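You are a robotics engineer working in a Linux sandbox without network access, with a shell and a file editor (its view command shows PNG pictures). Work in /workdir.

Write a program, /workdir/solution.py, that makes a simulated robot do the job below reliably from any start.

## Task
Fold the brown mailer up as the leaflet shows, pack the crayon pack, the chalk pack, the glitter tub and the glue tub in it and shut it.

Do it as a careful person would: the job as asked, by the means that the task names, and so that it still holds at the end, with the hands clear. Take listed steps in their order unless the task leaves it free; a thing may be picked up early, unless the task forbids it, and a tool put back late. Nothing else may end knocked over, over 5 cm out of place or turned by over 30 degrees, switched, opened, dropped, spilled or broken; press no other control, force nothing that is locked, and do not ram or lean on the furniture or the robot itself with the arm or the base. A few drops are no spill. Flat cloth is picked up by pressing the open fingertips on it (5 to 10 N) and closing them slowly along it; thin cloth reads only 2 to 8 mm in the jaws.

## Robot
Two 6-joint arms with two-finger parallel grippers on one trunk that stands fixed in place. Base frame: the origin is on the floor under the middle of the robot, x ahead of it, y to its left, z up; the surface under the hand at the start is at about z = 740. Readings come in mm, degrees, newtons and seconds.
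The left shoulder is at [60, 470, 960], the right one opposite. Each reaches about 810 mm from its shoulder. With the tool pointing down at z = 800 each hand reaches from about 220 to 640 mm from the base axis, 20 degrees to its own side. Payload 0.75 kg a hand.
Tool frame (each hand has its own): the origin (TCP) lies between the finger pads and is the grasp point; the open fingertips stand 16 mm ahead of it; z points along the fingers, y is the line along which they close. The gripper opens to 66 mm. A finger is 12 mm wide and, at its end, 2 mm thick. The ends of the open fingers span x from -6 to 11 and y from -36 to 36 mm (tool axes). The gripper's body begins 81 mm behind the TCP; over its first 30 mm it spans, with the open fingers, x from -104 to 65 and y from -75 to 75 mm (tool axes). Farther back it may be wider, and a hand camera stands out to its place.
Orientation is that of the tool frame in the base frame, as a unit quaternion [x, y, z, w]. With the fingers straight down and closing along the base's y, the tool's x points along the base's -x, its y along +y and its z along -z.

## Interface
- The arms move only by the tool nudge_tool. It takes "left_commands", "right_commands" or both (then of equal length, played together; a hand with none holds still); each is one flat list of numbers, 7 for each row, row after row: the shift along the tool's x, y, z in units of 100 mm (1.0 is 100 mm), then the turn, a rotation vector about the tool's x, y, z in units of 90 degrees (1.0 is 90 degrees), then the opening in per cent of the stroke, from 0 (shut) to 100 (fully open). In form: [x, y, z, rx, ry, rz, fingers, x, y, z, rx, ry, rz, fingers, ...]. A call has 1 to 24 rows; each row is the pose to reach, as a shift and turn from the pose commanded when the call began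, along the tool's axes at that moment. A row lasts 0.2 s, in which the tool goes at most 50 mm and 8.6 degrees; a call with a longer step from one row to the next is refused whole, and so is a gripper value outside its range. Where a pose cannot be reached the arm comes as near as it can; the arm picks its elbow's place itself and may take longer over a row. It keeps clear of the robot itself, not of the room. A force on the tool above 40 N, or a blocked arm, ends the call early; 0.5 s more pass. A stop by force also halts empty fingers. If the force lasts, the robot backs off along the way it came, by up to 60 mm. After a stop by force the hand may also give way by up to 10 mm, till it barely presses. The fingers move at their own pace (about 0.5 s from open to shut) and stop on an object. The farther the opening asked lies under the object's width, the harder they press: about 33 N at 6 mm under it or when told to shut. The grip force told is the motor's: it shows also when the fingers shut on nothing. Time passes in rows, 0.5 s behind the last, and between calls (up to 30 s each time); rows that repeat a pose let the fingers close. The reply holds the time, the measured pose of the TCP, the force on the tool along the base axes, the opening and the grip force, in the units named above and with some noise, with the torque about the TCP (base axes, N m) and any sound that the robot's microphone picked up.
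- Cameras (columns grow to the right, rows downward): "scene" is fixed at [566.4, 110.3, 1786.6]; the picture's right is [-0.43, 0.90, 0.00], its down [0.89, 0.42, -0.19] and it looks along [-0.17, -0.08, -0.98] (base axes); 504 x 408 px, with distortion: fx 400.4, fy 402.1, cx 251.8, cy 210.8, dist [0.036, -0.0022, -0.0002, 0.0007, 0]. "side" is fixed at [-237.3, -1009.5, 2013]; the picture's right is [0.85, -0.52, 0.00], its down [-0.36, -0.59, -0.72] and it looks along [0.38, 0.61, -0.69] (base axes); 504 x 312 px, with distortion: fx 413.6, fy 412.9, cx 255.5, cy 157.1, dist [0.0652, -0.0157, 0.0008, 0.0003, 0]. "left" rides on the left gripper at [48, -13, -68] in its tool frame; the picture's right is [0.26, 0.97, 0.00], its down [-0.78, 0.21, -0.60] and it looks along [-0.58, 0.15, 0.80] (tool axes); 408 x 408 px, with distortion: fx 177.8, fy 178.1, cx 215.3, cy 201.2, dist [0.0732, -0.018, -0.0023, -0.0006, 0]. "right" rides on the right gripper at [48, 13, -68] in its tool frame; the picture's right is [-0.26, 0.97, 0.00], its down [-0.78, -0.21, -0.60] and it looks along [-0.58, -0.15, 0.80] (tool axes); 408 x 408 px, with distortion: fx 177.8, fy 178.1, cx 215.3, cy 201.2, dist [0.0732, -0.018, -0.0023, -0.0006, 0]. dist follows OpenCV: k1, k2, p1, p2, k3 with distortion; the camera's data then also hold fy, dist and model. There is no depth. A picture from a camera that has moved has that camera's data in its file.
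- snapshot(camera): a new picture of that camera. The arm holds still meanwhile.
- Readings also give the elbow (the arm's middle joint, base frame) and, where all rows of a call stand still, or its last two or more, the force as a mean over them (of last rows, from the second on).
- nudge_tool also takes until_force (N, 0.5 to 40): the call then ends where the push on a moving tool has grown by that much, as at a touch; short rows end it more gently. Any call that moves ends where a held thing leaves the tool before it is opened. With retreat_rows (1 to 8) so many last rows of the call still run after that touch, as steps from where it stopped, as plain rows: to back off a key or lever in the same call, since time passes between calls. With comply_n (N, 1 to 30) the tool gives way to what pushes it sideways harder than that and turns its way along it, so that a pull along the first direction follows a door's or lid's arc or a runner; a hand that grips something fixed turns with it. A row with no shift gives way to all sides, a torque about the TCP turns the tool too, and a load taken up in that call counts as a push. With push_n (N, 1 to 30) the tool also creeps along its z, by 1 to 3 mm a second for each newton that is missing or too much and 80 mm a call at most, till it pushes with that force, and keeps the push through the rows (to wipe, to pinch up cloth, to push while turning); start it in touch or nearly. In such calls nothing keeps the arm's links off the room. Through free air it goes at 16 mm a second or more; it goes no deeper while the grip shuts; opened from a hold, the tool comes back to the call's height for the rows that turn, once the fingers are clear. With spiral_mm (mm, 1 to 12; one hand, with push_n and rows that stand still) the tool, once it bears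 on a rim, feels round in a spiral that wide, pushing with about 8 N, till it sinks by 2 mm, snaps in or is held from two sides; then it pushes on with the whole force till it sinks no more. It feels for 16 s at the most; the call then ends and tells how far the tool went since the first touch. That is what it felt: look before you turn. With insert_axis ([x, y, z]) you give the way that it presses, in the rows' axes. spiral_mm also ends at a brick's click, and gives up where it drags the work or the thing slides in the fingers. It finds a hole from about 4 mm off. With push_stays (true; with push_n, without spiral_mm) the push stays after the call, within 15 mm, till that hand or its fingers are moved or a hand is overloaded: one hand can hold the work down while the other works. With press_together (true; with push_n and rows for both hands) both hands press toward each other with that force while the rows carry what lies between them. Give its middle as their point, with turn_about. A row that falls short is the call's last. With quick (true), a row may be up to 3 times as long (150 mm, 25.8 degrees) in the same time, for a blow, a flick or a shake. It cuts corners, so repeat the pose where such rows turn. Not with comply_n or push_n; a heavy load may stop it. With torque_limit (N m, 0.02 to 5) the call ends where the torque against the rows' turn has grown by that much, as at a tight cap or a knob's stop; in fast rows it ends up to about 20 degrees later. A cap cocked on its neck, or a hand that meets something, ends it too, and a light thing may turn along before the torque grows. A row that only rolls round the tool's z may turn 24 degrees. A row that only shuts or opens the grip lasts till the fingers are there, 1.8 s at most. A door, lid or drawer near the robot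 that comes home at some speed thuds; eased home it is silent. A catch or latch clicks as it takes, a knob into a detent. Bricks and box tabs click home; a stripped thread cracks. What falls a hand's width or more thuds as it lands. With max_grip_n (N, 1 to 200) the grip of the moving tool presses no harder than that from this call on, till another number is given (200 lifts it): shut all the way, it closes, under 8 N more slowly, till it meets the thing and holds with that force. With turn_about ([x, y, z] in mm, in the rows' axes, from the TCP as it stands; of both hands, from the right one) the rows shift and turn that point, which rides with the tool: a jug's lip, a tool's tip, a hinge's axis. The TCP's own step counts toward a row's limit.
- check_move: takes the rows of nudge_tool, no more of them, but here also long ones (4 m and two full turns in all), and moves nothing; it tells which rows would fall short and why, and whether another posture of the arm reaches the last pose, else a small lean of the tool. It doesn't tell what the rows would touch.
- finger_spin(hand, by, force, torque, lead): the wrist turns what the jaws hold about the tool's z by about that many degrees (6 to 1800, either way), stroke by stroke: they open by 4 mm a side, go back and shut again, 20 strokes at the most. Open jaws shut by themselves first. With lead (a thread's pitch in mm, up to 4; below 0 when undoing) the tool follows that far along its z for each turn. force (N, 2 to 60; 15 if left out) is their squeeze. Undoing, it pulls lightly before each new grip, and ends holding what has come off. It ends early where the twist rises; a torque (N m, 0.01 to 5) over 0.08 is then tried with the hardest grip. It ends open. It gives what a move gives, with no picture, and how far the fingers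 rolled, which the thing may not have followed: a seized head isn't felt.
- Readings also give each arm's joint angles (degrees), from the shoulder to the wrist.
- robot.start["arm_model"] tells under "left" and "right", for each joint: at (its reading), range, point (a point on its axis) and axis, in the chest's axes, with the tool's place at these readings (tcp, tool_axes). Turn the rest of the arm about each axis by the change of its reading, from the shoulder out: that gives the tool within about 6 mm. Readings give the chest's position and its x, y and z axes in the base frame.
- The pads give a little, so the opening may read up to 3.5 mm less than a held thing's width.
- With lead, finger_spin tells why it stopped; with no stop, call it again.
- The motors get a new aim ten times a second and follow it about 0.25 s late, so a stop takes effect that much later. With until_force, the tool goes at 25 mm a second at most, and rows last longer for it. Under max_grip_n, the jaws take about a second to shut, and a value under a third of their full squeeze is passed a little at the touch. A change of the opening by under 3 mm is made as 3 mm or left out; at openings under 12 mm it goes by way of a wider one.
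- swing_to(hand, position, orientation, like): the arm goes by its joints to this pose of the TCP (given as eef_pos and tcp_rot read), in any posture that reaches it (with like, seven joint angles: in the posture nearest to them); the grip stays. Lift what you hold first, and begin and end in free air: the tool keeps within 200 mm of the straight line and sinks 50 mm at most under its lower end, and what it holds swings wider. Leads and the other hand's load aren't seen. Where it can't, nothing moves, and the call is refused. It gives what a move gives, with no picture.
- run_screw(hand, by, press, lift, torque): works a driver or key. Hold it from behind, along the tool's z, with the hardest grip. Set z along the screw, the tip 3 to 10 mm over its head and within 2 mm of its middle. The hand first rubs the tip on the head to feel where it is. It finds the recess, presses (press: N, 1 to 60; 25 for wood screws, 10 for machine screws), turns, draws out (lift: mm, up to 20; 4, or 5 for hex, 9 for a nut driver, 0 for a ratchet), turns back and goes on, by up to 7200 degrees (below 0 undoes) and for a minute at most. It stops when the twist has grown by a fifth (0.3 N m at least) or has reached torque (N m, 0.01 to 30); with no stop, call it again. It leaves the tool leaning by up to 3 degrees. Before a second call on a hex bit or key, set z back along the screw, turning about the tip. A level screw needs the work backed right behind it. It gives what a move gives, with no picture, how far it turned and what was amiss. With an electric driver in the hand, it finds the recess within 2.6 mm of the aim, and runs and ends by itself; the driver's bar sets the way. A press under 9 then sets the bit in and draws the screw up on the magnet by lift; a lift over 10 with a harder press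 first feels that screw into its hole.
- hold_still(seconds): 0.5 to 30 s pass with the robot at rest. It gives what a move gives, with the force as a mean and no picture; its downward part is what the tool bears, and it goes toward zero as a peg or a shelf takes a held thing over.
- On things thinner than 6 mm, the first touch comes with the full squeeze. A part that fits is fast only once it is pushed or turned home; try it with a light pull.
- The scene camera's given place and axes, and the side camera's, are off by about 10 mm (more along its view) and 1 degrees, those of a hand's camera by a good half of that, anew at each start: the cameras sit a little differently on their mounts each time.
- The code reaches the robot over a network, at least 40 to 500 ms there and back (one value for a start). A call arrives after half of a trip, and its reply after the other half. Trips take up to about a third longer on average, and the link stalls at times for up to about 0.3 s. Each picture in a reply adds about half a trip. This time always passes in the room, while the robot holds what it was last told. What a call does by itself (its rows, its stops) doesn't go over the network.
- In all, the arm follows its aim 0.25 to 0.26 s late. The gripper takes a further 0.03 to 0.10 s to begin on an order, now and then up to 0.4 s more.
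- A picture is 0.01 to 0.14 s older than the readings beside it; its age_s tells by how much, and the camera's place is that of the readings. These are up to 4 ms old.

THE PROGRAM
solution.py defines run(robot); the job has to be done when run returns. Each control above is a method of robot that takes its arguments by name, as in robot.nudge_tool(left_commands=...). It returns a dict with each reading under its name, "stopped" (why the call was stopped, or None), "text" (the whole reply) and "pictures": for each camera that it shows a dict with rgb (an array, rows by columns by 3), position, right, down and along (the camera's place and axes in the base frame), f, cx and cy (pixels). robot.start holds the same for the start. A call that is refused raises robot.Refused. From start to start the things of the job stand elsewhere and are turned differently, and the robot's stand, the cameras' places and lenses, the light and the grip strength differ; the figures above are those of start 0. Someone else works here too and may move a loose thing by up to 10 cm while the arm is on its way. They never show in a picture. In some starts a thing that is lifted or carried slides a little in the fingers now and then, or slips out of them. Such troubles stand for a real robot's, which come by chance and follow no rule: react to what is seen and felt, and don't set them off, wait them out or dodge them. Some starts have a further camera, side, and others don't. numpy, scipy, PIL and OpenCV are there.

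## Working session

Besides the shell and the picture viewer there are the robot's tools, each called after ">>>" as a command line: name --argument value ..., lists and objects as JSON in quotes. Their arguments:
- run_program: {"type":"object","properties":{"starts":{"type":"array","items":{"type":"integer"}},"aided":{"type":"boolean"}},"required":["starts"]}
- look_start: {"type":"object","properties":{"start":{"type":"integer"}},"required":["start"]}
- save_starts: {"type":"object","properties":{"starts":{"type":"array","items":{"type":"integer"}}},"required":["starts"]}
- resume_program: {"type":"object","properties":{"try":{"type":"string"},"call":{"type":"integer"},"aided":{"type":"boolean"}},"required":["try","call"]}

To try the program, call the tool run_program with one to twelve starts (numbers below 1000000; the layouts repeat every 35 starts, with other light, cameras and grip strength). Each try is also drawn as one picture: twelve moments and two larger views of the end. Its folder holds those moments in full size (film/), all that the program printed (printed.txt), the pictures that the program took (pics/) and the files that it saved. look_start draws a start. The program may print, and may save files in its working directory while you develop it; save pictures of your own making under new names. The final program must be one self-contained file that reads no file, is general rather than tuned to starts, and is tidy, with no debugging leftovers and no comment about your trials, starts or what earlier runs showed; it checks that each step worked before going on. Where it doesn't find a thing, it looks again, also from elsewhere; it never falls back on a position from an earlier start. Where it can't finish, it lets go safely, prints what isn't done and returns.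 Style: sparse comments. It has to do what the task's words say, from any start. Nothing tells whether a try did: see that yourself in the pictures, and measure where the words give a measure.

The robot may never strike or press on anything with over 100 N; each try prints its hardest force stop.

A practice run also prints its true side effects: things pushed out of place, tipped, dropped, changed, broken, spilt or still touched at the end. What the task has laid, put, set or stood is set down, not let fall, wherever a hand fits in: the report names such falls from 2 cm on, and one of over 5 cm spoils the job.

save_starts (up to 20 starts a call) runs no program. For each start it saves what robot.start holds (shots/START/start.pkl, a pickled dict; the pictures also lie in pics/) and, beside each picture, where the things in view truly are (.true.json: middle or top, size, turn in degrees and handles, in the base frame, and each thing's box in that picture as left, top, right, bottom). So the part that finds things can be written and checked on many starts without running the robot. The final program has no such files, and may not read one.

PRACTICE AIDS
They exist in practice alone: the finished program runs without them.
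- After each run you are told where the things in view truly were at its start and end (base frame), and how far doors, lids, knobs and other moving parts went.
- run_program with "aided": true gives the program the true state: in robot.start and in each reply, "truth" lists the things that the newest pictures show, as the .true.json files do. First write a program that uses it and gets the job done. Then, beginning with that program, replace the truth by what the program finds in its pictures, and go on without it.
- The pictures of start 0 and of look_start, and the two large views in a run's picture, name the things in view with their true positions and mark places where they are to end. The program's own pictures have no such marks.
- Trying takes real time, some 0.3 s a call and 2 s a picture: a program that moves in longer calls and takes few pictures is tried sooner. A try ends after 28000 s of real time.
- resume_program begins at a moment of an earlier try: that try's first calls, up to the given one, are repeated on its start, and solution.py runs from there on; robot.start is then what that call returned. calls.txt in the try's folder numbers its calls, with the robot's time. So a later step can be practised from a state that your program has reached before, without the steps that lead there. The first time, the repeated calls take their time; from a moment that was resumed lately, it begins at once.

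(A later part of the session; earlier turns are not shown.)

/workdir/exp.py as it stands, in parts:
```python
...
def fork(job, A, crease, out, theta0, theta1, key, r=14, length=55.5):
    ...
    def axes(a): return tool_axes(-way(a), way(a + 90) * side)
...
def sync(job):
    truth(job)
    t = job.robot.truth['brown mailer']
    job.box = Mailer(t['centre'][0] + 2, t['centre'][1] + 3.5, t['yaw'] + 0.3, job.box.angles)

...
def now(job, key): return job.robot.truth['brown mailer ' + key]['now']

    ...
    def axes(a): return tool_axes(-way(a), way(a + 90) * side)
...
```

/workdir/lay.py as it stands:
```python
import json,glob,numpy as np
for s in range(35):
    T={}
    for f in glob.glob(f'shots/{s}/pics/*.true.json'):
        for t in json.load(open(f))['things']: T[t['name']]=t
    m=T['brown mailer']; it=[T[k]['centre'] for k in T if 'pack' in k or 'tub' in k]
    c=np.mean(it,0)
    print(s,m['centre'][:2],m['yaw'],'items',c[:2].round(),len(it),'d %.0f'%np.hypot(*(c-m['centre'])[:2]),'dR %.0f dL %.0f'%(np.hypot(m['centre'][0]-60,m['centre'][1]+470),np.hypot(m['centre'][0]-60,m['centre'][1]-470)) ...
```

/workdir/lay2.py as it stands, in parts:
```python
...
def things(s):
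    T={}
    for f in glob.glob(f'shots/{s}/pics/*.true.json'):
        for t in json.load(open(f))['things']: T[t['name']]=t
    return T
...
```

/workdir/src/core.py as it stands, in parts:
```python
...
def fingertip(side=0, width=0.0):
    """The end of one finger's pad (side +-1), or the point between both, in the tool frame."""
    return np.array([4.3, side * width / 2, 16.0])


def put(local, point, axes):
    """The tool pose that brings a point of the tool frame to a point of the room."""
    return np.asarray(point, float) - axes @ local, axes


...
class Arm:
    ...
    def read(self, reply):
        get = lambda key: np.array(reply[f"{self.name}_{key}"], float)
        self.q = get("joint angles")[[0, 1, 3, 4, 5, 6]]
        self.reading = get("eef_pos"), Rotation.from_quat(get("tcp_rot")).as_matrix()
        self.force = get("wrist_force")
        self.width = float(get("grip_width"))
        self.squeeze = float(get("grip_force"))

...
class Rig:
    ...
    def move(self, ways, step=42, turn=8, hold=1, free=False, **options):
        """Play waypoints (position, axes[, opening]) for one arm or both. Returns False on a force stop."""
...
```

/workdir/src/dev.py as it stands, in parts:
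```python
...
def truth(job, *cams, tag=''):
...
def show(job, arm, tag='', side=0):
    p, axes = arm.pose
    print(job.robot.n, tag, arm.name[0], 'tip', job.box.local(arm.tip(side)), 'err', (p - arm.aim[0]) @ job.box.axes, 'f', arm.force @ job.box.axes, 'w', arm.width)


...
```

```bash
cd /workdir && cat src/task.py src/dev.py exp.py mk.sh mont.py
```

```text
# ---------------------------------------------------------------- the job

CLEAR = 1010.0


class Job(Rig):
    def __init__(self, robot):
        super().__init__(robot)
        self.box = None
        self.scene_mount = np.zeros(6)

    def park(self, *arms, height=CLEAR):
        self.travel({arm: (np.array([250, -600.0 * arm.sign, CLEAR]), DOWN) for arm in arms}, height, 100)

    def look(self, arm=None):
        view = View(self.snapshot(arm.name if arm else "scene"), arm)
        view.pose = view.placed(arm.mount, arm.cal) if arm else view.placed(self.scene_mount)
        return view

    def survey_poses(self, arm, blank):
        """Hand poses of many orientations, each where its camera shows the most of the blank."""
        start = View(self.robot.start["pictures"][arm.name])
        p, axes = Arm(arm.name, self.robot.start).reading
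        eye, look = axes.T @ (start.given[0] - p), axes.T @ start.given[1]
        edges = blank(0, 0) + SAMPLES[:, 1:3] @ blank.axes.T[:2]
        for twist, outward, sideways, height in ((0, 5, 0, 170), (-55, 30, 20, 110), (-105, 15, -10, 120),
                                                 (0, 40, -15, 90), (55, 10, -25, 110), (105, 30, 10, 120)):
            best = 0, None
            for x in range(290, 521, 38):
                for y in np.arange(-300, 201, 50) + blank.y:
                    p = np.array([x, y, TABLE + height])
                    axes = rot(UP, heading(p - arm.shoulder)) @ spin([sideways, -outward, 0]) @ rot(UP, twist) @ DOWN
                    if arm.solve(p, axes, 8) is None or (p - 120 * axes[:, 2])[0] < 250:
                        continue
                    pose = p + axes @ eye, axes @ look
                    seen = start.holds(start.project(edges, pose), 40) & ((edges - pose[0]) @ pose[1][:, 2] > 0)
                    score = seen @ (1 / np.linalg.norm(edges - pose[0], axis=1))
                    if score > best[0]:
                        best = score, (p, axes)
            if best[1]:
                yield best[1]

    def survey(self):
        for arm in self.arms:
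            self.anchor(arm)
        self.park(*self.arms)
        scene = self.look()
        blank, score = match_blank(scene, np.arange(-180, 180, 4), (350, 150), 400)
        if score < 0.5:
            raise Failed("the flat mailer is not to be seen")
        views = {arm: [] for arm in self.arms}
        for arm in self.arms:
            for pose in list(self.survey_poses(arm, blank)):
                self.travel({arm: pose}, TABLE + 120)
                views[arm].append(self.look(arm))
            self.park(arm, height=0)
        self.scene_mount, self.box = calibrate(self.arms, scene, [v for p in zip(*views.values()) for v in p], blank)
        for arm in self.arms:
            arm.aim = arm.pose

    def refit(self, views, hinges=(), reaches=(8, 4, 3), spread=(4, 4, 1.5), bend=15):
        """Move the mailer's model onto its outline in the views."""
        x = np.zeros(3 + len(hinges))
        for reach in reaches:
            outlines = [Outline(view, self.box.changed(x, hinges), reach) for view in views]

            def misfit(x):
                frames = self.box.changed(x, hinges).frames()
                return np.concatenate([o.misfit(frames, o.view.pose) for o in outlines])

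            x, deviation = adjust(misfit, x, np.r_[spread, [bend] * len(hinges)], reach / 4)
        self.box = self.box.changed(x, hinges)
        return x, deviation, (np.abs(misfit(x)) < 1).sum(), sum(o.expected.sum() for o in outlines)


# ================================================================ DEV
import pickle, glob, os, time, traceback
np.set_printoptions(precision=1, suppress=True, linewidth=170)
SHORT = lambda k: ''.join(w[0] for w in k[13:].split())


class Spy:
    def __init__(s, robot):
        s.robot, s.start, s.Refused, s.n, s.last = robot, robot.start, robot.Refused, 0, robot.start
        s.truth = {t['name']: t for t in robot.start.get('truth', [])}
        s.fresh = set(s.truth); s.log = []

    def __getattr__(s, name):
        def call(**kw):
            r = getattr(s.robot, name)(**kw)
            s.n += 1
            if 'left_eef_pos' in r: s.last = r
            if name == 'snapshot':
                s.truth.update({t['name']: t for t in r.get('truth', [])}); s.fresh |= {t['name'] for t in r.get('truth', [])}
            else: s.fresh = set()
            if r.get('stopped'): print('STOP', s.n, r['stopped'][:110])
            for line in r['text'].split('\n'):
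                if not line.startswith(('clock', 'left_', 'right_', 'chest', 'left joints', 'right joints', 'taken', 'stopped in', 'stops so far', 'every row')):
                    print('  TXT', s.n, line[:200])
            return r
        return call


def freeze(x):
    if isinstance(x, Mailer): return ('Mailer', x.x, x.y, x.yaw, x.angles)
    return x


def thaw(x):
    if isinstance(x, tuple) and len(x) and isinstance(x[0], str) and x[0] == 'Mailer': return Mailer(*x[1:])
    return x


def ckpt(job, tag):
    """Call right after a nudge (snapshots in between are fine)."""
    spy = job.robot
    job.nudge(left_commands=[0] * 6 + [float(job.left.opening)])
    st = dict(job={k: freeze(v) for k, v in vars(job).items() if k not in ('robot', 'left', 'right', 'arms')},
              arms=[dict(vars(a)) for a in job.arms], n=spy.n, tag=tag, start=spy.start if spy.n0 == 0 else spy.first, truth=spy.truth)
    pickle.dump(st, open('ck_%09.2f_%d.pkl' % (spy.last['clock'], sum(spy.last['left_eef_pos'])), 'wb'))
    print('CKPT', tag, 'call', spy.n, 't %.0f' % spy.last['clock'])


def restore(robot):
    spy = Spy(robot); spy.n0 = 0
    job = Job(spy)
    if robot.start['clock'] < 1: return job, None
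    near = lambda f: abs(float(os.path.basename(f).split('_')[1]) - robot.start['clock'])
    files = [f for f in sorted(glob.glob('/workdir/runs/*/ck_*.pkl'))[::-1] if near(f) < 3]
    sts = [pickle.load(open(f, 'rb')) for f in files]
    gap = lambda st: sum(np.abs(d['reading'][0] - a.reading[0]).sum() for d, a in zip(st['arms'], job.arms))
    st = min(sts, key=gap)
    print('resumed', st['tag'], 'gap %.1f' % gap(st))
    vars(job).update({k: thaw(v) for k, v in st['job'].items()})
    for a, d in zip(job.arms, st['arms']):
        vars(a).update(d); a.read(robot.start)
    spy.n = spy.n0 = st['n']; spy.first = spy.start = st['start']; spy.truth = {**st['truth'], **spy.truth}
    return job, st['tag']


def truth(job, *cams, tag=''):
    spy = job.robot
    for c in cams or ('scene',): job.look(getattr(job, c, None))
    if not spy.truth: return
    t = spy.truth['brown mailer']
    print(spy.n, tag, ' '.join(SHORT(k) + '=%.0f' % v['now'] for k, v in spy.truth.items() if k in spy.fresh and 'now' in v and abs(v['now']) > 0.5),
          '|', t['centre'], t['yaw'], t['tilt'])


def show(job, arm, tag='', side=0):
    p, axes = arm.pose
    print(job.robot.n, tag, arm.name[0], 'tip', job.box.local(arm.tip(side)), 'err', (p - arm.aim[0]) @ job.box.axes, 'f', arm.force @ job.box.axes, 'w', arm.width)


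LOG = []
_look = Job.look
def logged_look(job, arm=None):
    view = _look(job, arm)
    spy = job.robot
    LOG.append(dict(n=spy.n, cam=arm.name if arm else 'scene', picture=view.picture, pose=view.pose, box=freeze(job.box),
                    truth={k: spy.truth[k] for k in spy.fresh}, arms=[(a.pose, a.width) for a in job.arms]))
    return view
Job.look = logged_look


def run(robot):
    job, tag = restore(robot)
    try:
        experiment(job, tag)
    except Exception:
        print(traceback.format_exc()[-900:])
    pickle.dump(LOG, open('log.pkl', 'wb'))
def ratchet(job, A, crease, out, reach, force, depth, name, inside=6, gap=2.5):
    def pose(tilt, d, w, width):
        b = job.box
        o = b.axes @ [*out, 0]
        axes = rot(np.cross(o, UP), tilt) @ tool_axes(-UP, -o * side)
        return (*put(fingertip(side, width + 2), b(*crease, w) - o * d, axes), min(100, width / 0.66))
    t0 = -1.8
    d = 67 - gap - reach
    opts = []
    for side in (1, -1):
        qs = [A.solve(*pose(t, d, 3, 66)[:2], 3) for t in (0, 45)]
        if all(q is not None for q in qs): opts.append((abs(qs[0][5]), side))
    side = min(opts)[1]
    print('--', name)
    job.travel({A: pose(t0, d, 45, 66)[:2]}, TABLE + 110, 100)
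    print(job.refit([job.look(A)], spread=(6, 6, 2), reaches=(18, 10, 5, 3))[::2])
    job.move({A: [pose(t0, d, 8, 66)]}, step=8, hold=2, free=True); job.settle(A); show(job, A, 'free', side)
    job.move({A: [pose(t0, d, 3 - depth, 66)]}, step=2, hold=2); show(job, A, 'press', side)
    job.grip(A, 70, rows=6, max_grip_n=force); show(job, A, 'closed', side); job.look(A)
    w = A.width
    d1 = d - (66 - w) / 2
    for t in (50,):
        ok = job.move({A: [(*pose(t, d1, 3 - depth, w)[:2], 70)]}, step=4, turn=4, hold=0); show(job, A, 'tilt', side)
        truth(job, A.name)
    job.move({A: [pose(40, d1, 3, w), pose(20, d1, 6, 66), pose(0, d1, 8, 66)]}, step=4, turn=6, hold=2, max_grip_n=200)
    truth(job, A.name, tag='set')


def fork(job, A, crease, out, theta0, theta1, key, r=14, length=55.5):
    b = job.box; o = b.axes @ [*out, 0]; hinge = np.cross(o, UP); c = b(*crease, 1.5)
    way = lambda a: o * cos(a) + UP * sin(a)
    alpha = max(theta0, 45)
    def axes(a): return tool_axes(-way(a), way(a + 90) * side)
    side = min((abs(A.solve(*put(fingertip(), c + 20 * UP, axes(90)), -60)[5]), side) if 0 else (abs(A.solve(*put(fingertip(), c + 20 * UP, tool_axes(-UP, -o * side)), -60)[5]), side) for side in (1, -1))[1]
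    if theta0 < 38:
        r = 30
        low = lambda d, w: put(fingertip(-side, 30), c + o * d + UP * w, axes(alpha))
        job.travel({A: low(length + 10, 14)}, TABLE + 90, 45); job.settle(A)
        job.move({A: [low(length + 6, 3), low(r, 3)]}, step=6, hold=2)
    else:
        job.travel({A: put(fingertip(), c + way(theta0) * (length + 10), axes(alpha))}, TABLE + 90, 45); job.settle(A)
        job.move({A: [put(fingertip(), c + way(theta0) * r, axes(alpha))]}, step=10, hold=1)
    job.move({A: [(*put(fingertip(), c + way(theta0) * r, axes(alpha)), 0)]}, step=3, hold=4, max_grip_n=200); show(job, A, 'gripped')
    truth(job, A.name)
    job.move({A: [put(fingertip(), c + way(a) * r, axes(max(a, alpha))) for a in np.linspace(theta0, theta1, 12)]}, hold=3); show(job, A, 'swept')
    truth(job, A.name)
    back = theta1 - 25
    job.move({A: [put(fingertip(), c + way(a) * r, axes(a)) for a in np.linspace(theta1, back, 4)]}, hold=0)
    job.move({A: [(*put(fingertip(), c + way(back) * (r + 5), axes(back)), 60), (*put(fingertip(), c + way(back - 10) * (length + 10), axes(back)), 100)]}, step=8, hold=3)
    truth(job, A.name, tag='set')
    return job.robot.truth['brown mailer ' + key]['now']


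def sync(job):
    truth(job)
    t = job.robot.truth['brown mailer']
    job.box = Mailer(t['centre'][0] + 2, t['centre'][1] + 3.5, t['yaw'] + 0.3, job.box.angles)

def drag(job, A, x, y, yaw, depth=6):
    b, g = job.box, Mailer(x, y, yaw)
    at = lambda m, w, sd: put(fingertip(), m(0, 0, w), tool_axes(-UP, m.u * sd))
    sd = min((max(abs(A.solve(*at(m, 3, sd), -60)[5]) for m in (b, g)), sd) for sd in (1, -1))[1]
    job.travel({A: at(b, 12, sd)}, TABLE + 110, 100); job.settle(A, 1.5)
    job.move({A: [at(b, 3 - depth, sd)]}, step=3)
    job.move({A: [at(g, 3 - depth, sd)]}, step=12, turn=4, hold=2); show(job, A, 'dragged')
    job.shift(A, UP * 50, step=8); job.box = g


def now(job, key): return job.robot.truth['brown mailer ' + key]['now']

def fork2(job, A, crease, out, theta0, length, r=30, lat=0):
    b = job.box; o = b.axes @ [*out, 0]; c = b(*crease, 1.5)
    way = lambda a: o * cos(a) + UP * sin(a)
    def axes(a): return tool_axes(-way(a), way(a + 90) * side)
    side = min((abs(A.solve(*put(fingertip(), c + 20 * UP, tool_axes(-UP, -o * side)), -60)[5]), side) for side in (1, -1))[1]
    low = lambda d, w, width=30: (*put(fingertip(-side, width), c + o * d + UP * w, axes(45)), width / 0.66)
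    job.travel({A: low(length + 10, 14)[:2]}, TABLE + 90, 45); job.settle(A)
    job.move({A: [low(length + 6, 2), low(r + 5, 2)]}, step=6, hold=2); show(job, A, 'under', -side); truth(job, A.name)
    job.move({A: [(*put(fingertip(), c + way(30) * r, axes(45)), 0)]}, step=3, hold=4, max_grip_n=200); show(job, A, 'gripped')
    truth(job, A.name)
    for a0, a1 in ((30, 60), (60, 100), (100, 138)):
        job.move({A: [put(fingertip(), c + way(a) * r - UP * 3 * a / 90, axes(max(a + 4, 45))) for a in np.linspace(a0, a1, 6)]}, hold=1); show(job, A, 'swept')
        truth(job, A.name)
    face = lambda a, rr, tilt, width, dz: (*put(fingertip(-side, width), c + way(a) * rr + way(a - 90) * 1.5 - UP * dz, axes(tilt)), width / 0.66)
    job.move({A: [face(138, r, 142, 4, 8), face(138, r, 130, 20, 10), face(138, r, 110, 50, 10), face(138, r, 95, 66, 10)]}, step=4, turn=4, hold=2); show(job, A, 'opened', -side)
    truth(job, A.name)
    for a in (155, 175):
        job.move({A: [face(a, r, 90, 66, 12)]}, step=3, hold=2); show(job, A, 'pressed', -side)
        truth(job, A.name)
    job.move({A: [face(a, r, 90, 66, 0) for a in (160, 140, 120, 100)] + [face(90, 75, 90, 66, 0)]}, step=6, hold=2)
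    truth(job, A.name, 'scene', tag='set')

def experiment(job, tag):
    L, R = job.arms
    for i in range(2):
        drag(job, L, 380, 330, -30, depth=10)
        sync(job)
    ckpt(job, 'turned')
    ratchet(job, L, (0, -61.5), (0, -1), 51.5, 12, 12, 'front', gap=5)
    job.shift(L, UP * 40); sync(job); ckpt(job, 'front lifted')
    fork2(job, L, (30, -61.5), (0, -1), now(job, 'front wall'), 62.5)
    ckpt(job, 'front up')
#!/bin/bash
# mk.sh exp.py : dev build
cd /workdir; cat src/core.py src/see.py src/task.py src/dev.py ${1:-exp.py} > solution.py; python3 -c "import ast;ast.parse(open('/workdir/solution.py').read())"
import sys,glob,cv2,numpy as np,os
# mont.py run first last [scale] [cols] [camfilter]
a=sys.argv; run=sorted(glob.glob('runs/*'))[-1] if a[1]=='-' else glob.glob(f'runs/{a[1]}*')[0]
lo,hi=int(a[2]),int(a[3]); sc=float(a[4]) if len(a)>4 else 1; cols=int(a[5]) if len(a)>5 else 4; flt=a[6].split(',') if len(a)>6 else None
ims=[]
for f in sorted(glob.glob(run+'/pics/*.png'),key=lambda f:int(os.path.basename(f).split('_')[0])):
    b=os.path.basename(f); n=int(b.split('_')[0])
    if lo<=n<=hi and (not flt or b[:-4].split('_')[1] in flt):
        i=cv2.imread(f); i=(255*(i/255.)**0.75).astype(np.uint8)
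        c=np.zeros((408,504 if not flt or 'scene' in flt or 'side' in flt else 408,3),np.uint8); c[:i.shape[0],:i.shape[1]]=i
        c=cv2.resize(c,None,fx=sc,fy=sc,interpolation=cv2.INTER_CUBIC); cv2.putText(c,b[:-4],(3,16),0,0.55,(0,255,255),2); ims.append(c)
while len(ims)%cols: ims.append(ims[0]*0)
cv2.imwrite('tmp/a.png',np.vstack([np.hstack(ims[i:i+cols]) for i in range(0,len(ims),cols)]))
```

View /workdir/start0/pics/000_scene.png

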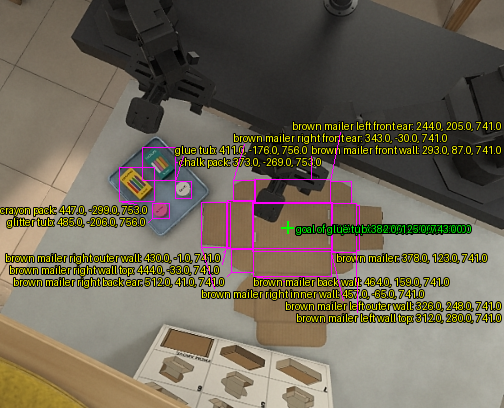

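```bash
cd /workdir && python3 lay.py 2>&1 | head -50; cat shots/0/pics/000_scene.true.json | head -c 3500; ls runs/028_start27 runs/028_start27/film
```

```text
0 [378.0, 123.0] -67.0 items [ 429. -238.] 4 d 364 dR 673 dL 471 [] 1
1 [294.0, 220.0] -62.0 items [ 434. -202.] 4 d 445 dR 729 dL 342 ['goods tray'] 1
2 [355.0, 142.0] -74.0 items [ 362. -249.] 4 d 391 dR 679 dL 441 ['goods tray'] 1
3 [391.0, 211.0] -72.0 items [ 468. -191.] 4 d 410 dR 757 dL 420 ['goods tray'] 1
4 [337.0, 275.0] -126.0 items [ 373. -164.] 4 d 441 dR 795 dL 339 ['goods tray'] 1
5 [356.0, 182.0] -81.0 items [ 477. -202.] 4 d 402 dR 716 dL 413 [] 1
6 [333.0, 185.0] -99.0 items [ 429. -265.] 4 d 460 dR 710 dL 395 ['goods tray'] 1
7 [277.0, 274.0] -114.0 items [ 436. -211.] 4 d 510 dR 775 dL 292 ['goods tray'] 1
8 [274.0, 266.0] -103.0 items [ 419. -244.] 4 d 530 dR 766 dL 296 ['goods tray'] 1
9 [344.0, 161.0] -79.0 items [ 444. -330.] 4 d 501 dR 692 dL 420 ['goods tray'] 1
10 [368.0, 163.0] -66.0 items [ 387. -227.] 4 d 390 dR 704 dL 435 ['goods tray'] 1
11 [356.0, 166.0] -122.0 items [ 402. -196.] 4 d 365 dR 702 dL 424 ['goods tray'] 1
12 [314.0, 208.0] -123.0 items [ 390. -205.] 4 d 420 dR 724 dL 365 ['goods tray'] 1
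13 [335.0, 274.0] -110.0 items [ 414. -166.] 4 d 447 dR 793 dL 338 ['goods tray'] 1
14 [325.0, 285.0] -119.0 items [403. -74.] 4 d 367 dR 800 dL 323 ['goods tray'] 1
15 [364.0, 224.0] -80.0 items [ 358. -178.] 4 d 402 dR 758 dL 391 ['goods tray'] 1
16 [397.0, 229.0] -85.0 items [ 492. -294.] 4 d 531 dR 776 dL 414 ['goods tray'] 1
17 [316.0, 326.0] -83.0 items [425. -65.] 4 d 406 dR 836 dL 294 ['goods tray'] 1
18 [313.0, 92.0] -65.0 items [ 382. -258.] 4 d 357 dR 616 dL 455 ['goods tray'] 1
19 [290.0, 219.0] -70.0 items [ 343. -189.] 4 d 411 dR 726 dL 340 ['goods tray'] 1
20 [344.0, 191.0] -101.0 items [ 490. -228.] 4 d 444 dR 719 dL 398 ['goods tray'] 1
21 [274.0, 177.0] -88.0 items [ 350. -230.] 4 d 415 dR 681 dL 363 ['goods tray'] 1
22 [280.0, 172.0] -105.0 items [ 376. -299.] 4 d 480 dR 679 dL 370 ['goods tray'] 1
23 [362.0, 224.0] -64.0 items [ 414. -131.] 4 d 359 dR 757 dL 390 ['goods tray'] 1
24 [271.0, 293.0] -60.0 items [ 328. -206.] 4 d 502 dR 792 dL 275 ['goods tray'] 1
25 [368.0, 217.0] -60.0 items [ 533. -301.] 4 d 543 dR 753 dL 399 ['goods tray'] 1
26 [401.0, 285.0] -60.0 items [349. -98.] 4 d 387 dR 828 dL 388 ['goods tray'] 1
27 [369.0, 146.0] -89.0 items [ 516. -264.] 4 d 435 dR 689 dL 448 [] 1
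28 [299.0, 178.0] -120.0 items [ 394. -302.] 4 d 489 dR 691 dL 377 ['goods tray'] 1
29 [269.0, 27.0] -110.0 items [ 382. -301.] 4 d 347 dR 539 dL 490 [] 1
30 [339.0, 220.0] -111.0 items [ 395. -244.] 4 d 467 dR 744 dL 375 ['goods tray'] 1
31 [300.0, 162.0] -91.0 items [ 380. -170.] 4 d 342 dR 676 dL 390 [] 1
32 [420.0, 266.0] -73.0 items [ 496. -142.] 4 d 415 dR 819 dL 414 ['goods tray'] 1
33 [349.0, 378.0] -96.0 items [458. -56.] 4 d 448 dR 896 dL 303 ['goods tray'] 1
34 [304.0, 197.0] -112.0 items [ 352. -303.] 4 d 502 dR 710 dL 366 ['goods tray'] 1
{"time_s": 0.0, "things": [{"name": "brown mailer", "centre": [378.0, 123.0, 741.0], "size": [206.0, 123.0, 3.0], "yaw": -67.0, "tilt": 0, "foot_top_z": [740.0, 743.0], "box": [252, 202, 332, 251]}, {"name": "crayon pack", "centre": [447.0, -299.0, 753.0], "size": [44.0, 82.0, 18.0], "yaw": 161.0, "tilt": 0, "foot_top_z": [744.0, 762.0], "box": [119, 167, 154, 201]}, {"name": "brown mailer inside", "top": [382.0, 125.0, 743.0], "size": [162.0, 96.0], "yaw": -67.0}, {"name": "chalk pack", "centre": [373.0, -269.0, 753.0], "size": [44.0, 82.0, 18.0], "yaw": 156.0, "tilt": 0, "foot_top_z": [744.0, 762.0], "box": [142, 147, 175, 180]}, {"name": "glitter tub", "centre": [485.0, -206.0, 756.0], "size": [38.0, 38.0, 25.0], "yaw": 158.0, "tilt": 0, "foot_top_z": [744.0, 769.0], "box": [152, 203, 169, 218]}, {"name": "glue tub", "centre": [411.0, -176.0, 756.0], "size": [38.0, 38.0, 25.0], "yaw": 158.0, "tilt": 0, "foot_top_z": [744.0, 769.0], "box": [175, 181, 191, 198]}, {"name": "brown mailer front wall", "centre": [293.0, 87.0, 741.0], "moves": "turns", "axis": [-0.39, 0.92, 0.0], "pivot": [321.0, 99.0, 741.0], "now": 0.0, "shut_open": [90.0, 0.0], "box": [254, 179, 330, 203]}, {"name": "brown mailer right front ear", "centre":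 [343.0, -30.0, 741.0], "handles": [[355.0, -49.0, 741.0]], "moves": "turns", "axis": [-0.92, -0.39, 0.0], "pivot": [330.0, -5.0, 741.0], "now": -0.0, "shut_open": [90.0, 0.0], "box": [233, 180, 255, 201]}, {"name": "brown mailer right outer wall", "centre": [430.0, -1.0, 741.0], "moves": "turns", "axis": [-0.92, -0.39, 0.0], "pivot": [418.0, 28.0, 741.0], "now": 0.0, "shut_open": [90.0, 0.0], "box": [227, 200, 253, 248]}, {"name": "brown mailer right wall top", "centre": [444.0, -33.0, 741.0], "moves": "turns", "axis": [-0.92, -0.39, 0.0], "pivot": [443.0, -30.0, 741.0], "now": 0.0, "shut_open": [90.0, 0.0], "box": [226, 202, 230, 247]}, {"name": "brown mailer back wall", "centre": [464.0, 159.0, 741.0], "moves": "turns", "axis": [0.39, -0.92, 0.0], "pivot": [435.0, 147.0, 741.0], "now": -0.0, "shut_open": [90.0, 0.0], "box": [253, 248, 331, 276]}, {"name": "brown mailer right back ear", "centre": [512.0, 41.0, 741.0], "handles": [[517.0, 20.0, 741.0]], "moves": "turns", "axis": [-0.92, -0.39, 0.0], "pivot": [503.0, 68.0, 741.0], "now": 0.0, "shut_open": [90.0, 0.0], "box": [231, 249, 253, 272]}, {"name": "brown mailer right inner wall", "centre": [457.0, -65.0, 741.0], "handles": [[466.0, -86.0, 741.0]], "moves": "turns", "axis": [-0.92, -0.39, 0.0], "pivot": [445.0, -36.0, 741.0], "now": 0.0, "shut_open": [90.0, 0.0], "box": [201, 202, 227, 247]}, {"name": "brown mailer left front ear", "centre": [244.0, 205.0, 741.0], "handles": [[239.0, 227.0, 741.0]], "moves": "turns", "axis": [0.92, 0.39, 0.0], "pivot": [253.0, 179.0, 741.0], "now": -0.0, "shut_open": [90.0, 0.0], "box": [330, 181, 351, 203]}, {"name": "brown mailer left outer wall", "centre": [326.0, 248.0, 741.0], "moves": "turns", "axis": [0.92, 0.39, 0.0], "pivot": [338.0, 218.0, 741.0], "now": 0.0, "shut_open":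 [90.0, 0.0], "box": [331, 203, 356, 252]}, {"name": "brown mailer left wall top", "centre": [312.0, 280.0, 741.0], "moves": "turns", "axis": [0.92, 0.39, 0.0], "pivot": [314.0, 277.0, 741.0], "now": 0.0, "shut_open": [90.0, 0.0], "box": [356, 205, 359, 250]}]}runs/028_start27:
calls.txt
ck_000133.10_1514.pkl
ck_000159.80_1357.pkl
film
film.png
log.pkl
pics
printed.txt
solution.py

runs/028_start27/film:
00_79s.png
01_87s.png
02_101s.png
03_107s.png
04_115s.png
05_117s.png
06_132s.png
07_132s.png
08_140s.png
09_150s.png
10_159s.png
11_162s.png
```

```bash
cd /workdir && for r in 025 026 027; do echo == $r; cut -c1-150 runs/${r}_start27/printed.txt | grep -v -E " (free|press|closed) " | head -48; done; cat lay2.py
```

```text
== 025
resumed survey gap 0.6
-- left back ear
(array([-1.7,  2. , -0.3]), np.int64(44))
42 tilt l tip [-90.6  88.7   1.6] err [2.9 2.1 7.1] f [ -7.  -11.5  14.9] w 62.6
43  lbe=13 | [371.0, 146.0, 742.0] -89.0 0
44 tilt l tip [-90.8  88.6   2.3] err [3.2 2.  7.6] f [-5.9 -9.7 15.7] w 61.7
45  lbe=25 | [371.0, 146.0, 742.0] -90.0 0
46 tilt l tip [-93.6  89.6   2.8] err [1.9 2.6 7.1] f [-3.9 -5.1 12.4] w 58.1
47  lbe=34 | [371.0, 146.0, 742.0] -90.0 0
48 tilt l tip [-96.6  90.4   3. ] err [-0.2  3.3  5.5] f [-8.1 -9.1 12.2] w 54.5
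49  lbe=42 | [370.0, 145.0, 742.0] -90.0 0
50 tilt l tip [-96.3  90.1   3.4] err [-0.5  3.   5.2] f [-8.2 -7.4 10. ] w 54.2
51  lbe=52 | [370.0, 145.0, 742.0] -90.0 0
53 set lbe=22 | [368.0, 144.0, 742.0] -89.0 0
-- front
(array([ 1.7, -6.9,  0.1]), np.int64(9))
61 tilt l tip [  4.9 -53.2   2.5] err [4.4 1.6 8.9] f [-9.8 -7.4 18.1] w 59.9
62  fw=14 lbe=22 | [370.0, 139.0, 741.0] -89.0 0
63 tilt l tip [  4.9 -53.    2.7] err [4.4 1.9 8.8] f [-8.6 -6.4 17.8] w 59.2
64  fw=25 lbe=22 | [370.0, 139.0, 741.0] -89.0 0
65 tilt l tip [  5.1 -55.7   3.3] err [4.5 0.6 8.4] f [-6.5 -7.9 16.6] w 55.8
66  fw=35 lbe=22 | [370.0, 139.0, 741.0] -89.0 0
67 tilt l tip [  5.2 -61.    3.5] err [ 4.8 -1.   4.9] f [-3.5 -6.2 10.5] w 45.5
68  fw=11 lbe=22 | [371.0, 139.0, 742.0] -88.0 0
69 tilt l tip [  4.9 -60.4   3.4] err [ 4.5 -1.5  3.9] f [-6.  -8.6  9.8] w 45.7
70  fw=11 lbe=22 | [371.0, 139.0, 742.0] -88.0 0
72 set fw=11 lbe=22 | [375.0, 142.0, 742.0] -89.0 0
== 026
resumed survey gap 0.6
-- left back ear
(array([-1.8,  2. , -0.3]), np.int64(45))
45 tilt l tip [-96.7  91.7   4.2] err [-0.4  4.5  6.3] f [-9.  -7.1 10.8] w 53.3
46  lbe=52 | [371.0, 145.0, 742.0] -90.0 0
48 set lbe=22 | [369.0, 143.0, 742.0] -89.0 0
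CKPT ear22 call 50 t 113
53 gripped l tip [-118.8   89.2   19.7] err [8.9 2.1 6.9] f [ 4.2 -0.8  9.1] w 2.5
54  lbe=38 | [369.0, 138.0, 742.0] -89.0 0
55 swept l tip [-107.7   87.8   32.7] err [0.1 0.7 2.3] f [-3.  -6.6  0.7] w 1.8
56  lbe=74 | [369.0, 142.0, 742.0] -89.0 0
59 set lbe=37 | [368.0, 143.0, 742.0] -89.0 0
64 gripped l tip [-121.7   85.8   17.5] err [ 2.2 -1.2 -2.1] f [ 2.3  8.5 -8.4] w 0.0
65  lbe=28 | [360.0, 106.0, 742.0] -93.0 0
66 swept l tip [-98.   85.4  30.9] err [-0.6 -1.5 -0.5] f [-5.9 -9.9  2.9] w 0.0
67  lbe=30 | [360.0, 105.0, 742.0] -93.0 0
70 set lbe=31 | [360.0, 98.0, 742.0] -93.0 0
76 gripped l tip [-122.2   86.5   19.6] err [ 3.5 -0.5  2.6] f [ 3.3  8.7 -6.7] w 1.8
77  lbe=44 | [360.0, 103.0, 742.0] -94.0 0
78 swept l tip [-86.1  84.   29.1] err [ 1.2 -2.9  0.4] f [-10.3 -12.3   2.9] w 1.8
79  lbe=114 | [359.0, 96.0, 743.0] -92.0 1
82 set lbe=60 | [360.0, 99.0, 742.0] -93.0 0
86 gripped l tip [-106.5   87.2   13.3] err [ 0.5  0.2 -0.3] f [-2.2 -3.4  3.8] w 1.8
87  lbe=60 | [360.0, 99.0, 742.0] -93.0 0
k(job, L, (-100, 87), (-1, 0), a, goal, 'left back ear')
  File "solution.py", line 860, in fork
    job.move({A: [put(fingertip(), c + way(a) * r, axes(max(a, alpha))) for a in np.linspace(theta0, theta1, 12)]}, hold=3); show(job, A, 'swept')
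    ~~~~~~~~^^^^^^^^^^^^^^^^^^^^^^^^^^^^^^^^^^^^^^^^^^^^^^^^^^^^^^^^^^^^^^^^^^^^^^^^^^^^^^^^^^^^^^^^^^^^^^^^^^^^^^^^^^^^^^^
  File "solution.py", line 248, in move
    orders = {arm: self.within_limits(arm, rows[arm]) for arm in rows}
                   ~~~~~~~~~~~~~~~~~~^^^^^^^^^^^^^^^^
  File "solution.py", line 271, in within_limits
    for row, (p, axes, opening, drag) in zip(rows, arm.commands(rows)):
                                                   ~~~~~~~~~~~~^^^^^^
  File "solution.py", line 161, in commands
    raise Failed(f"the {self.name} hand cannot reach {np.round(p)}")
<run_path>.Failed: the left hand cannot reach [457. 177. 763.]

== 027
resumed survey gap 0.6
42 dragged l tip [-196.9  -31.     2.4] err [4.2 5.4 5.5] f [6.8 5.6 0.9] w 65.5
44   | [340.0, 287.0, 742.0] -97.0 0
CKPT dragged call 45 t 104
-- left back ear
(array([-2. ,  0.9, -0.7]), np.int64(51))
55 tilt l tip [-97.7  89.5   4.1] err [-1.4  2.3  3.9] f [-4.7 -6.2 11.1] w 53.5
56  lbe=52 | [342.0, 285.0, 742.0] -97.0 0
58 set lbe=23 | [339.0, 281.0, 742.0] -97.0 0
60  lbe=23 | [339.0, 281.0, 742.0] -97.0 0
66 gripped l tip [-117.8   89.7   19.6] err [9.7 2.8 6.3] f [ 5.6 -7.9 10.5] w 2.2
67  lbe=42 | [340.0, 279.0, 742.0] -98.0 0
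68 swept l tip [-83.4  85.6  28.2] err [ 1.6 -1.3  0.8] f [-5.2 -9.3  2.1] w 1.8
69  lbe=119 | [338.0, 280.0, 743.0] -97.0 1
72 set lbe=63 | [338.0, 281.0, 742.0] -97.0 0
73  lbe=63 | [338.0, 281.0, 742.0] -97.0 0
CKPT ear60 call 74 t 154
77  lbe=63 | [338.0, 281.0, 742.0] -97.0 0
78 G1.0 0.6 l tip [-77.1  87.    1.6] err [9.1 0.1 5.6] f [ 1.5 -6.9 13.9] w 39.2
79  lbe=81 | [340.0, 285.0, 742.0] -97.0 0
80 G1.5 0.4 l tip [-78.5  87.1   1.6] err [9.5 0.1 5.3] f [ 2.9 -4.5 11.6] w 35.6
81  lbe=84 | [340.0, 287.0, 742.0] -97.0 0
82 G2.0 1.0 l tip [-80.1  87.    1.6] err [9.6 0.  5. ] f [ 1.5 -5.9 11.1] w 32.0
83  lbe=88 | [340.0, 288.0, 742.0] -97.0 0
84 G3.0 3.2 l tip [-83.2  87.    1.5] err [ 9.7 -0.1  4.5] f [ 1.2 -7.7 12.3] w 25.6
85  lbe=98 | [341.0, 290.0, 742.0] -97.0 0
86 G4.0 3.6 l tip [-83.3  87.    1.5] err [9.6 0.  4.5] f [ 1.7 -6.4 12. ] w 25.6
87  lbe=98 | [341.0, 290.0, 742.0] -97.0 0
88 G6.0 0.0 l tip [-101.5   87.7    1.4] err [1.3 0.6 3.1] f [-1.1 -3.  10.4] w 5.8
89  lbe=90 | [340.0, 286.0, 742.0] -97.0 0
import json,glob,pickle,numpy as np,cv2
exec(open('src/core.py').read()+open('src/see.py').read())
def things(s):
    T={}
    for f in glob.glob(f'shots/{s}/pics/*.true.json'):
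        for t in json.load(open(f))['things']: T[t['name']]=t
    return T
def tray(s):
    T=things(s)
    if 'goods tray' in T: t=T['goods tray']; return np.array(t['centre'][:2]),t['yaw'],t['size'][:2]
    it=[T[k] for k in T if 'pack' in k or 'tub' in k]
    return np.mean([t['centre'][:2] for t in it],0),T['crayon pack']['yaw'],[180,220]
if __name__=='__main__':
  def pts(*rects): return np.array([(u,v) for u0,u1,v0,v1 in rects for u in np.linspace(u0,u1,8) for v in np.linspace(v0,v1,8)])
  shapes={'flat':pts((-235,235,-63,63),(-156,156,-124,124),(-145,145,124,235),(-87,87,235,299)),'flap':pts((-105,235,-63,63)),'box':pts((-105,105,-63,63))}
  for s in range(35):
    c,yaw,size=tray(s); A=rot(UP,yaw)[:2,:2]; out=''
    for k,P in shapes.items():
        best=(9999,)
        for a in range(-135,-44,5):
            Q=P@rot(UP,a)[:2,:2].T; B=shapes['box']@rot(UP,a)[:2,:2].T
            for x in range(250,450,10):
                if x+B[:,0].min()<215 or x+Q[:,0].max()>610: continue
                for y in range(-100,400,10):
                    d=np.hypot(x-60,y+470)
                    if d>=best[0]: break
                    l=np.abs((Q+[x,y]-c)@A)-np.array(size)/2
                    if l.max(1).min()>15: best=(round(d),x,y,a); break
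        out+=f' {k} {best}'
    print(s,c.round(),round(wrap(yaw,180)),size,out)
```

```bash
cd /workdir && cp exp.py old/exp_028.py && python3 - <<'E'
s=open('exp.py').read()
s=s[:s.index('def experiment')]
s=s.replace("def fork(job, A, crease, out, theta0, theta1, key, r=14, length=55.5):","def fork(job, A, crease, out, theta0, theta1, key, r=14, length=55.5, wait=0):")
s=s.replace("hold=3); show(job, A, 'swept')\n    truth(job, A.name)\n    back","hold=3)\n    if wait: job.robot.hold_still(seconds=wait)\n    truth(job, A.name, tag='max')\n    back")
s=s.replace("; show(job, A, 'gripped')\n    truth(job, A.name)\n    job.move({A: [put(fingertip(), c + way(a) * r, axes(max(a, alpha)))","\n    job.move({A: [put(fingertip(), c + way(a) * r, axes(max(a, alpha)))")
s+='''
def experiment(job, tag):
    L, R = job.arms
    for goal, wait in ((119, 0), (119, 0), (119, 20), (100, 0), (30, 0), (119, 0)):
        sync(job)
        fork(job, L, (-100, 87), (-1, 0), now(job, 'left back ear'), goal, 'left back ear', wait=wait)
'''
open('exp.py','w').write(s)
E
./mk.sh; grep -n "def fork(" -A24 exp.py | tail -14
```

```text
40-    else:
41-        job.travel({A: put(fingertip(), c + way(theta0) * (length + 10), axes(alpha))}, TABLE + 90, 45); job.settle(A)
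42-        job.move({A: [put(fingertip(), c + way(theta0) * r, axes(alpha))]}, step=10, hold=1)
43-    job.move({A: [(*put(fingertip(), c + way(theta0) * r, axes(alpha)), 0)]}, step=3, hold=4, max_grip_n=200)
44-    job.move({A: [put(fingertip(), c + way(a) * r, axes(max(a, alpha))) for a in np.linspace(theta0, theta1, 12)]}, hold=3)
45-    if wait: job.robot.hold_still(seconds=wait)
46-    truth(job, A.name, tag='max')
47-    back = theta1 - 25
48-    job.move({A: [put(fingertip(), c + way(a) * r, axes(a)) for a in np.linspace(theta1, back, 4)]}, hold=0)
49-    job.move({A: [(*put(fingertip(), c + way(back) * (r + 5), axes(back)), 60), (*put(fingertip(), c + way(back - 10) * (length + 10), axes(back)), 100)]}, step=8, hold=3)
50-    truth(job, A.name, tag='set')
51-    return job.robot.truth['brown mailer ' + key]['now']
52-
53-
```

>>> resume_program --try "027_start27" --call 74 --aided true

```text
start 27: the program ran to its end; ended at 283 s after 67 calls; force stops 2, the hardest at 60 N; side effects: none; picture: runs/029_start27/film.png
truly, at the start (base frame, mm): brown mailer middle [369.0, 146.0, 741.0], turned -89.0 degrees; crayon pack middle [561.0, -310.0, 753.0], turned -171.0 degrees; brown mailer inside top [373.0, 146.0, 743.0], turned -89.0 degrees; chalk pack middle [481.0, -317.0, 753.0], turned -176.0 degrees; glitter tub middle [551.0, -210.0, 756.0], turned -174.0 degrees; glue tub middle [472.0, -218.0, 756.0], turned -174.0 degrees; brown mailer right outer wall middle [371.0, 11.0, 741.0], turned to 0.0 degrees (shut 90.0, open 0.0); brown mailer right wall top middle [372.0, -23.0, 741.0], turned to 0.0 degrees (shut 90.0, open 0.0); brown mailer right front ear middle [280.0, 17.0, 741.0], turned to -0.0 degrees (shut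 90.0, open 0.0); brown mailer right inner wall middle [373.0, -58.0, 741.0], turned to 0.0 degrees (shut 90.0, open 0.0); brown mailer right back ear middle [463.0, 21.0, 741.0], turned to 0.0 degrees (shut 90.0, open 0.0); brown mailer front wall middle [276.0, 145.0, 741.0], turned to 0.0 degrees (shut 90.0, open 0.0); brown mailer back wall middle [462.0, 148.0, 741.0], turned to -0.0 degrees (shut 90.0, open 0.0); brown mailer right lid wing middle [556.0, 34.0, 741.0], turned to 0.0 degrees (shut 90.0, open 0.0); brown mailer lid middle [553.0, 150.0, 741.0], turned to -0.0 degrees (shut 90.0, open 0.0); brown mailer left outer wall middle [366.0, 281.0, 741.0], turned to 0.0 degrees (shut 90.0, open 0.0)
truly, at the end (base frame, mm): brown mailer middle [349.0, 283.0, 742.0], turned -96.0 degrees; crayon pack middle [561.0, -310.0, 753.0], turned -171.0 degrees; brown mailer inside top [353.0, 283.0, 743.0], turned -96.0 degrees; chalk pack middle [481.0, -317.0, 753.0], turned -176.0 degrees; glitter tub middle [551.0, -210.0, 756.0], turned -174.0 degrees; glue tub middle [472.0, -218.0, 756.0], turned -174.0 degrees; brown mailer left back ear middle [453.0, 385.0, 766.0], turned to 62.6 degrees (shut 90.0, open 0.0); brown mailer left outer wall middle [364.0, 417.0, 742.0], turned to 0.0 degrees (shut 90.0, open 0.0); brown mailer left lid wing middle [546.0, 377.0, 742.0], turned to 0.1 degrees (shut 90.0, open 0.0); brown mailer left wall top middle [368.0, 452.0, 742.0], turned to 0.1 degrees (shut 90.0, open 0.0); brown mailer back wall middle [442.0, 273.0, 742.0], turned to -0.0 degrees (shut 90.0, open 0.0); brown mailer left inner wall middle [372.0, 486.0, 742.0], turned to 0.1 degrees (shut 90.0, open 0.0); brown mailer lid middle [532.0, 262.0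, 741.0], turned to 0.0 degrees (shut 90.0, open 0.0); brown mailer left front ear middle [272.0, 420.0, 742.0], turned to -0.0 degrees (shut 90.0, open 0.0); brown mailer front wall middle [257.0, 294.0, 742.0], turned to 0.1 degrees (shut 90.0, open 0.0); brown mailer tuck flap middle [620.0, 253.0, 741.0], turned to 0.0 degrees (shut 90.0, open 0.0)
truly, parts that move: brown mailer right outer wall turns from 90 (shut) to 0 (open) degrees: 0 at the start, 0 to 0 on the way, 0 at the end; brown mailer right wall top turns from 90 (shut) to 0 (open) degrees: 0 at the start, 0 to 0 on the way, 0 at the end; brown mailer right front ear turns from 90 (shut) to 0 (open) degrees: -0 at the start, -0 to -0 on the way, 0 at the end; brown mailer right inner wall turns from 90 (shut) to 0 (open) degrees: 0 at the start, 0 to 0 on the way, 0 at the end; brown mailer right back ear turns from 90 (shut) to 0 (open) degrees: 0 at the start, 0 to 0 on the way, 0 at the end; brown mailer front wall turns from 90 (shut) to 0 (open) degrees: 0 at the start, 0 to 0.1 on the way, 0.1 at the end; brown mailer back wall turns from 90 (shut) to 0 (open) degrees: -0 at the start, -0.3 to 2.1 on the way, -0 at the end; brown mailer right lid wing turns from 90 (shut) to 0 (open) degrees: 0 at the start, 0 to 0 on the way, 0 at the end
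resumed ear60 gap 0.5
75  lbe=63 | [338.0, 281.0, 742.0] -97.0 0
81 max lbe=119 | [337.0, 281.0, 742.0] -96.0 0
84 set lbe=66 | [338.0, 282.0, 742.0] -97.0 0
85  lbe=66 | [338.0, 282.0, 742.0] -97.0 0
93 max lbe=118 | [338.0, 282.0, 742.0] -96.0 0
96 set lbe=68 | [338.0, 283.0, 742.0] -97.0 0
97  lbe=68 | [338.0, 283.0, 742.0] -97.0 0
105 max lbe=119 | [337.0, 283.0, 742.0] -97.0 0
108 set lbe=70 | [339.0, 284.0, 742.0] -97.0 0
109  lbe=70 | [339.0, 284.0, 742.0] -97.0 0
117 max lbe=100 | [341.0, 282.0, 741.0] -96.0 0
120 set lbe=70 | [339.0, 284.0, 742.0] -97.0 0
121  lbe=70 | [339.0, 284.0, 742.0] -97.0 0
128 max lbe=69 | [339.0, 286.0, 742.0] -97.0 0
STOP 129 stopped in row 9 (left hand): the force on the tool passed its limit at 44 N (the readings are from after the 
STOP 130 stopped in row 3 (left hand): the force on the tool passed its limit at 60 N (the readings are from after the 
131 set lbe=50 | [345.0, 285.0, 742.0] -96.0 0
132  lbe=50 | [345.0, 285.0, 742.0] -96.0 0
138 max bw=2 lbe=116 | [347.0, 283.0, 742.0] -97.0 0
141 set lbe=63 | [349.0, 283.0, 742.0] -96.0 0
```

```bash
cd /workdir
cut -c1-170 runs/028_start27/printed.txt | head -14; python3 - <<'E'
from lay2 import *
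for s in range(0,35,2):
    T=things(s); print(s,[(k,t.get('centre'),t.get('size'),t.get('yaw')) for k,t in T.items() if 'mailer' not in k and 'pack' not in k and 'tub' not in k and 'tray' not in k])
E
```

```text
resumed dragged gap 0.7
49 dragged l tip [-27.9  32.    2.2] err [15.5 -1.3  9.2] f [ 4.6 -8.2 25.3] w 66.1
51   | [345.0, 293.0, 742.0] -97.0 0
55 dragged l tip [-24.1  30.6   2.2] err [12.9  1.6  9.2] f [  2.9 -10.2  25.1] w 66.1
57   | [346.0, 295.0, 741.0] -97.0 0
CKPT turned call 58 t 133
-- front
(array([-1. , -4.2, -0.3]), np.int64(23))
63 free l tip [ -0.5 -52.4   7.8] err [-0.4 -0.4 -0.1] f [0.1 0.4 5.4] w 66.1
STOP 64 stopped in row 9 (left hand): the force on the tool passed its limit at 43 N (the readings are from after the 
64 press l tip [  0.8 -51.4   4.1] err [0. 0. 0.] f [-0.9 -1.5  3.2] w 65.9
65 closed l tip [  1.9 -62.    3.7] err [ 1.1 -0.9 -0.1] f [ 1.  -0.3  5.4] w 46.3
67 tilt l tip [  0.6 -61.5   2.9] err [0.4 1.3 9.8] f [-4.8 -6.7 31.4] w 42.7
68   | [353.0, 293.0, 742.0] -97.0 0
0 []
2 []
4 []
6 []
8 []
10 []
12 []
14 []
16 []
18 []
20 []
22 []
24 []
26 []
28 []
30 []
32 []
34 []
```

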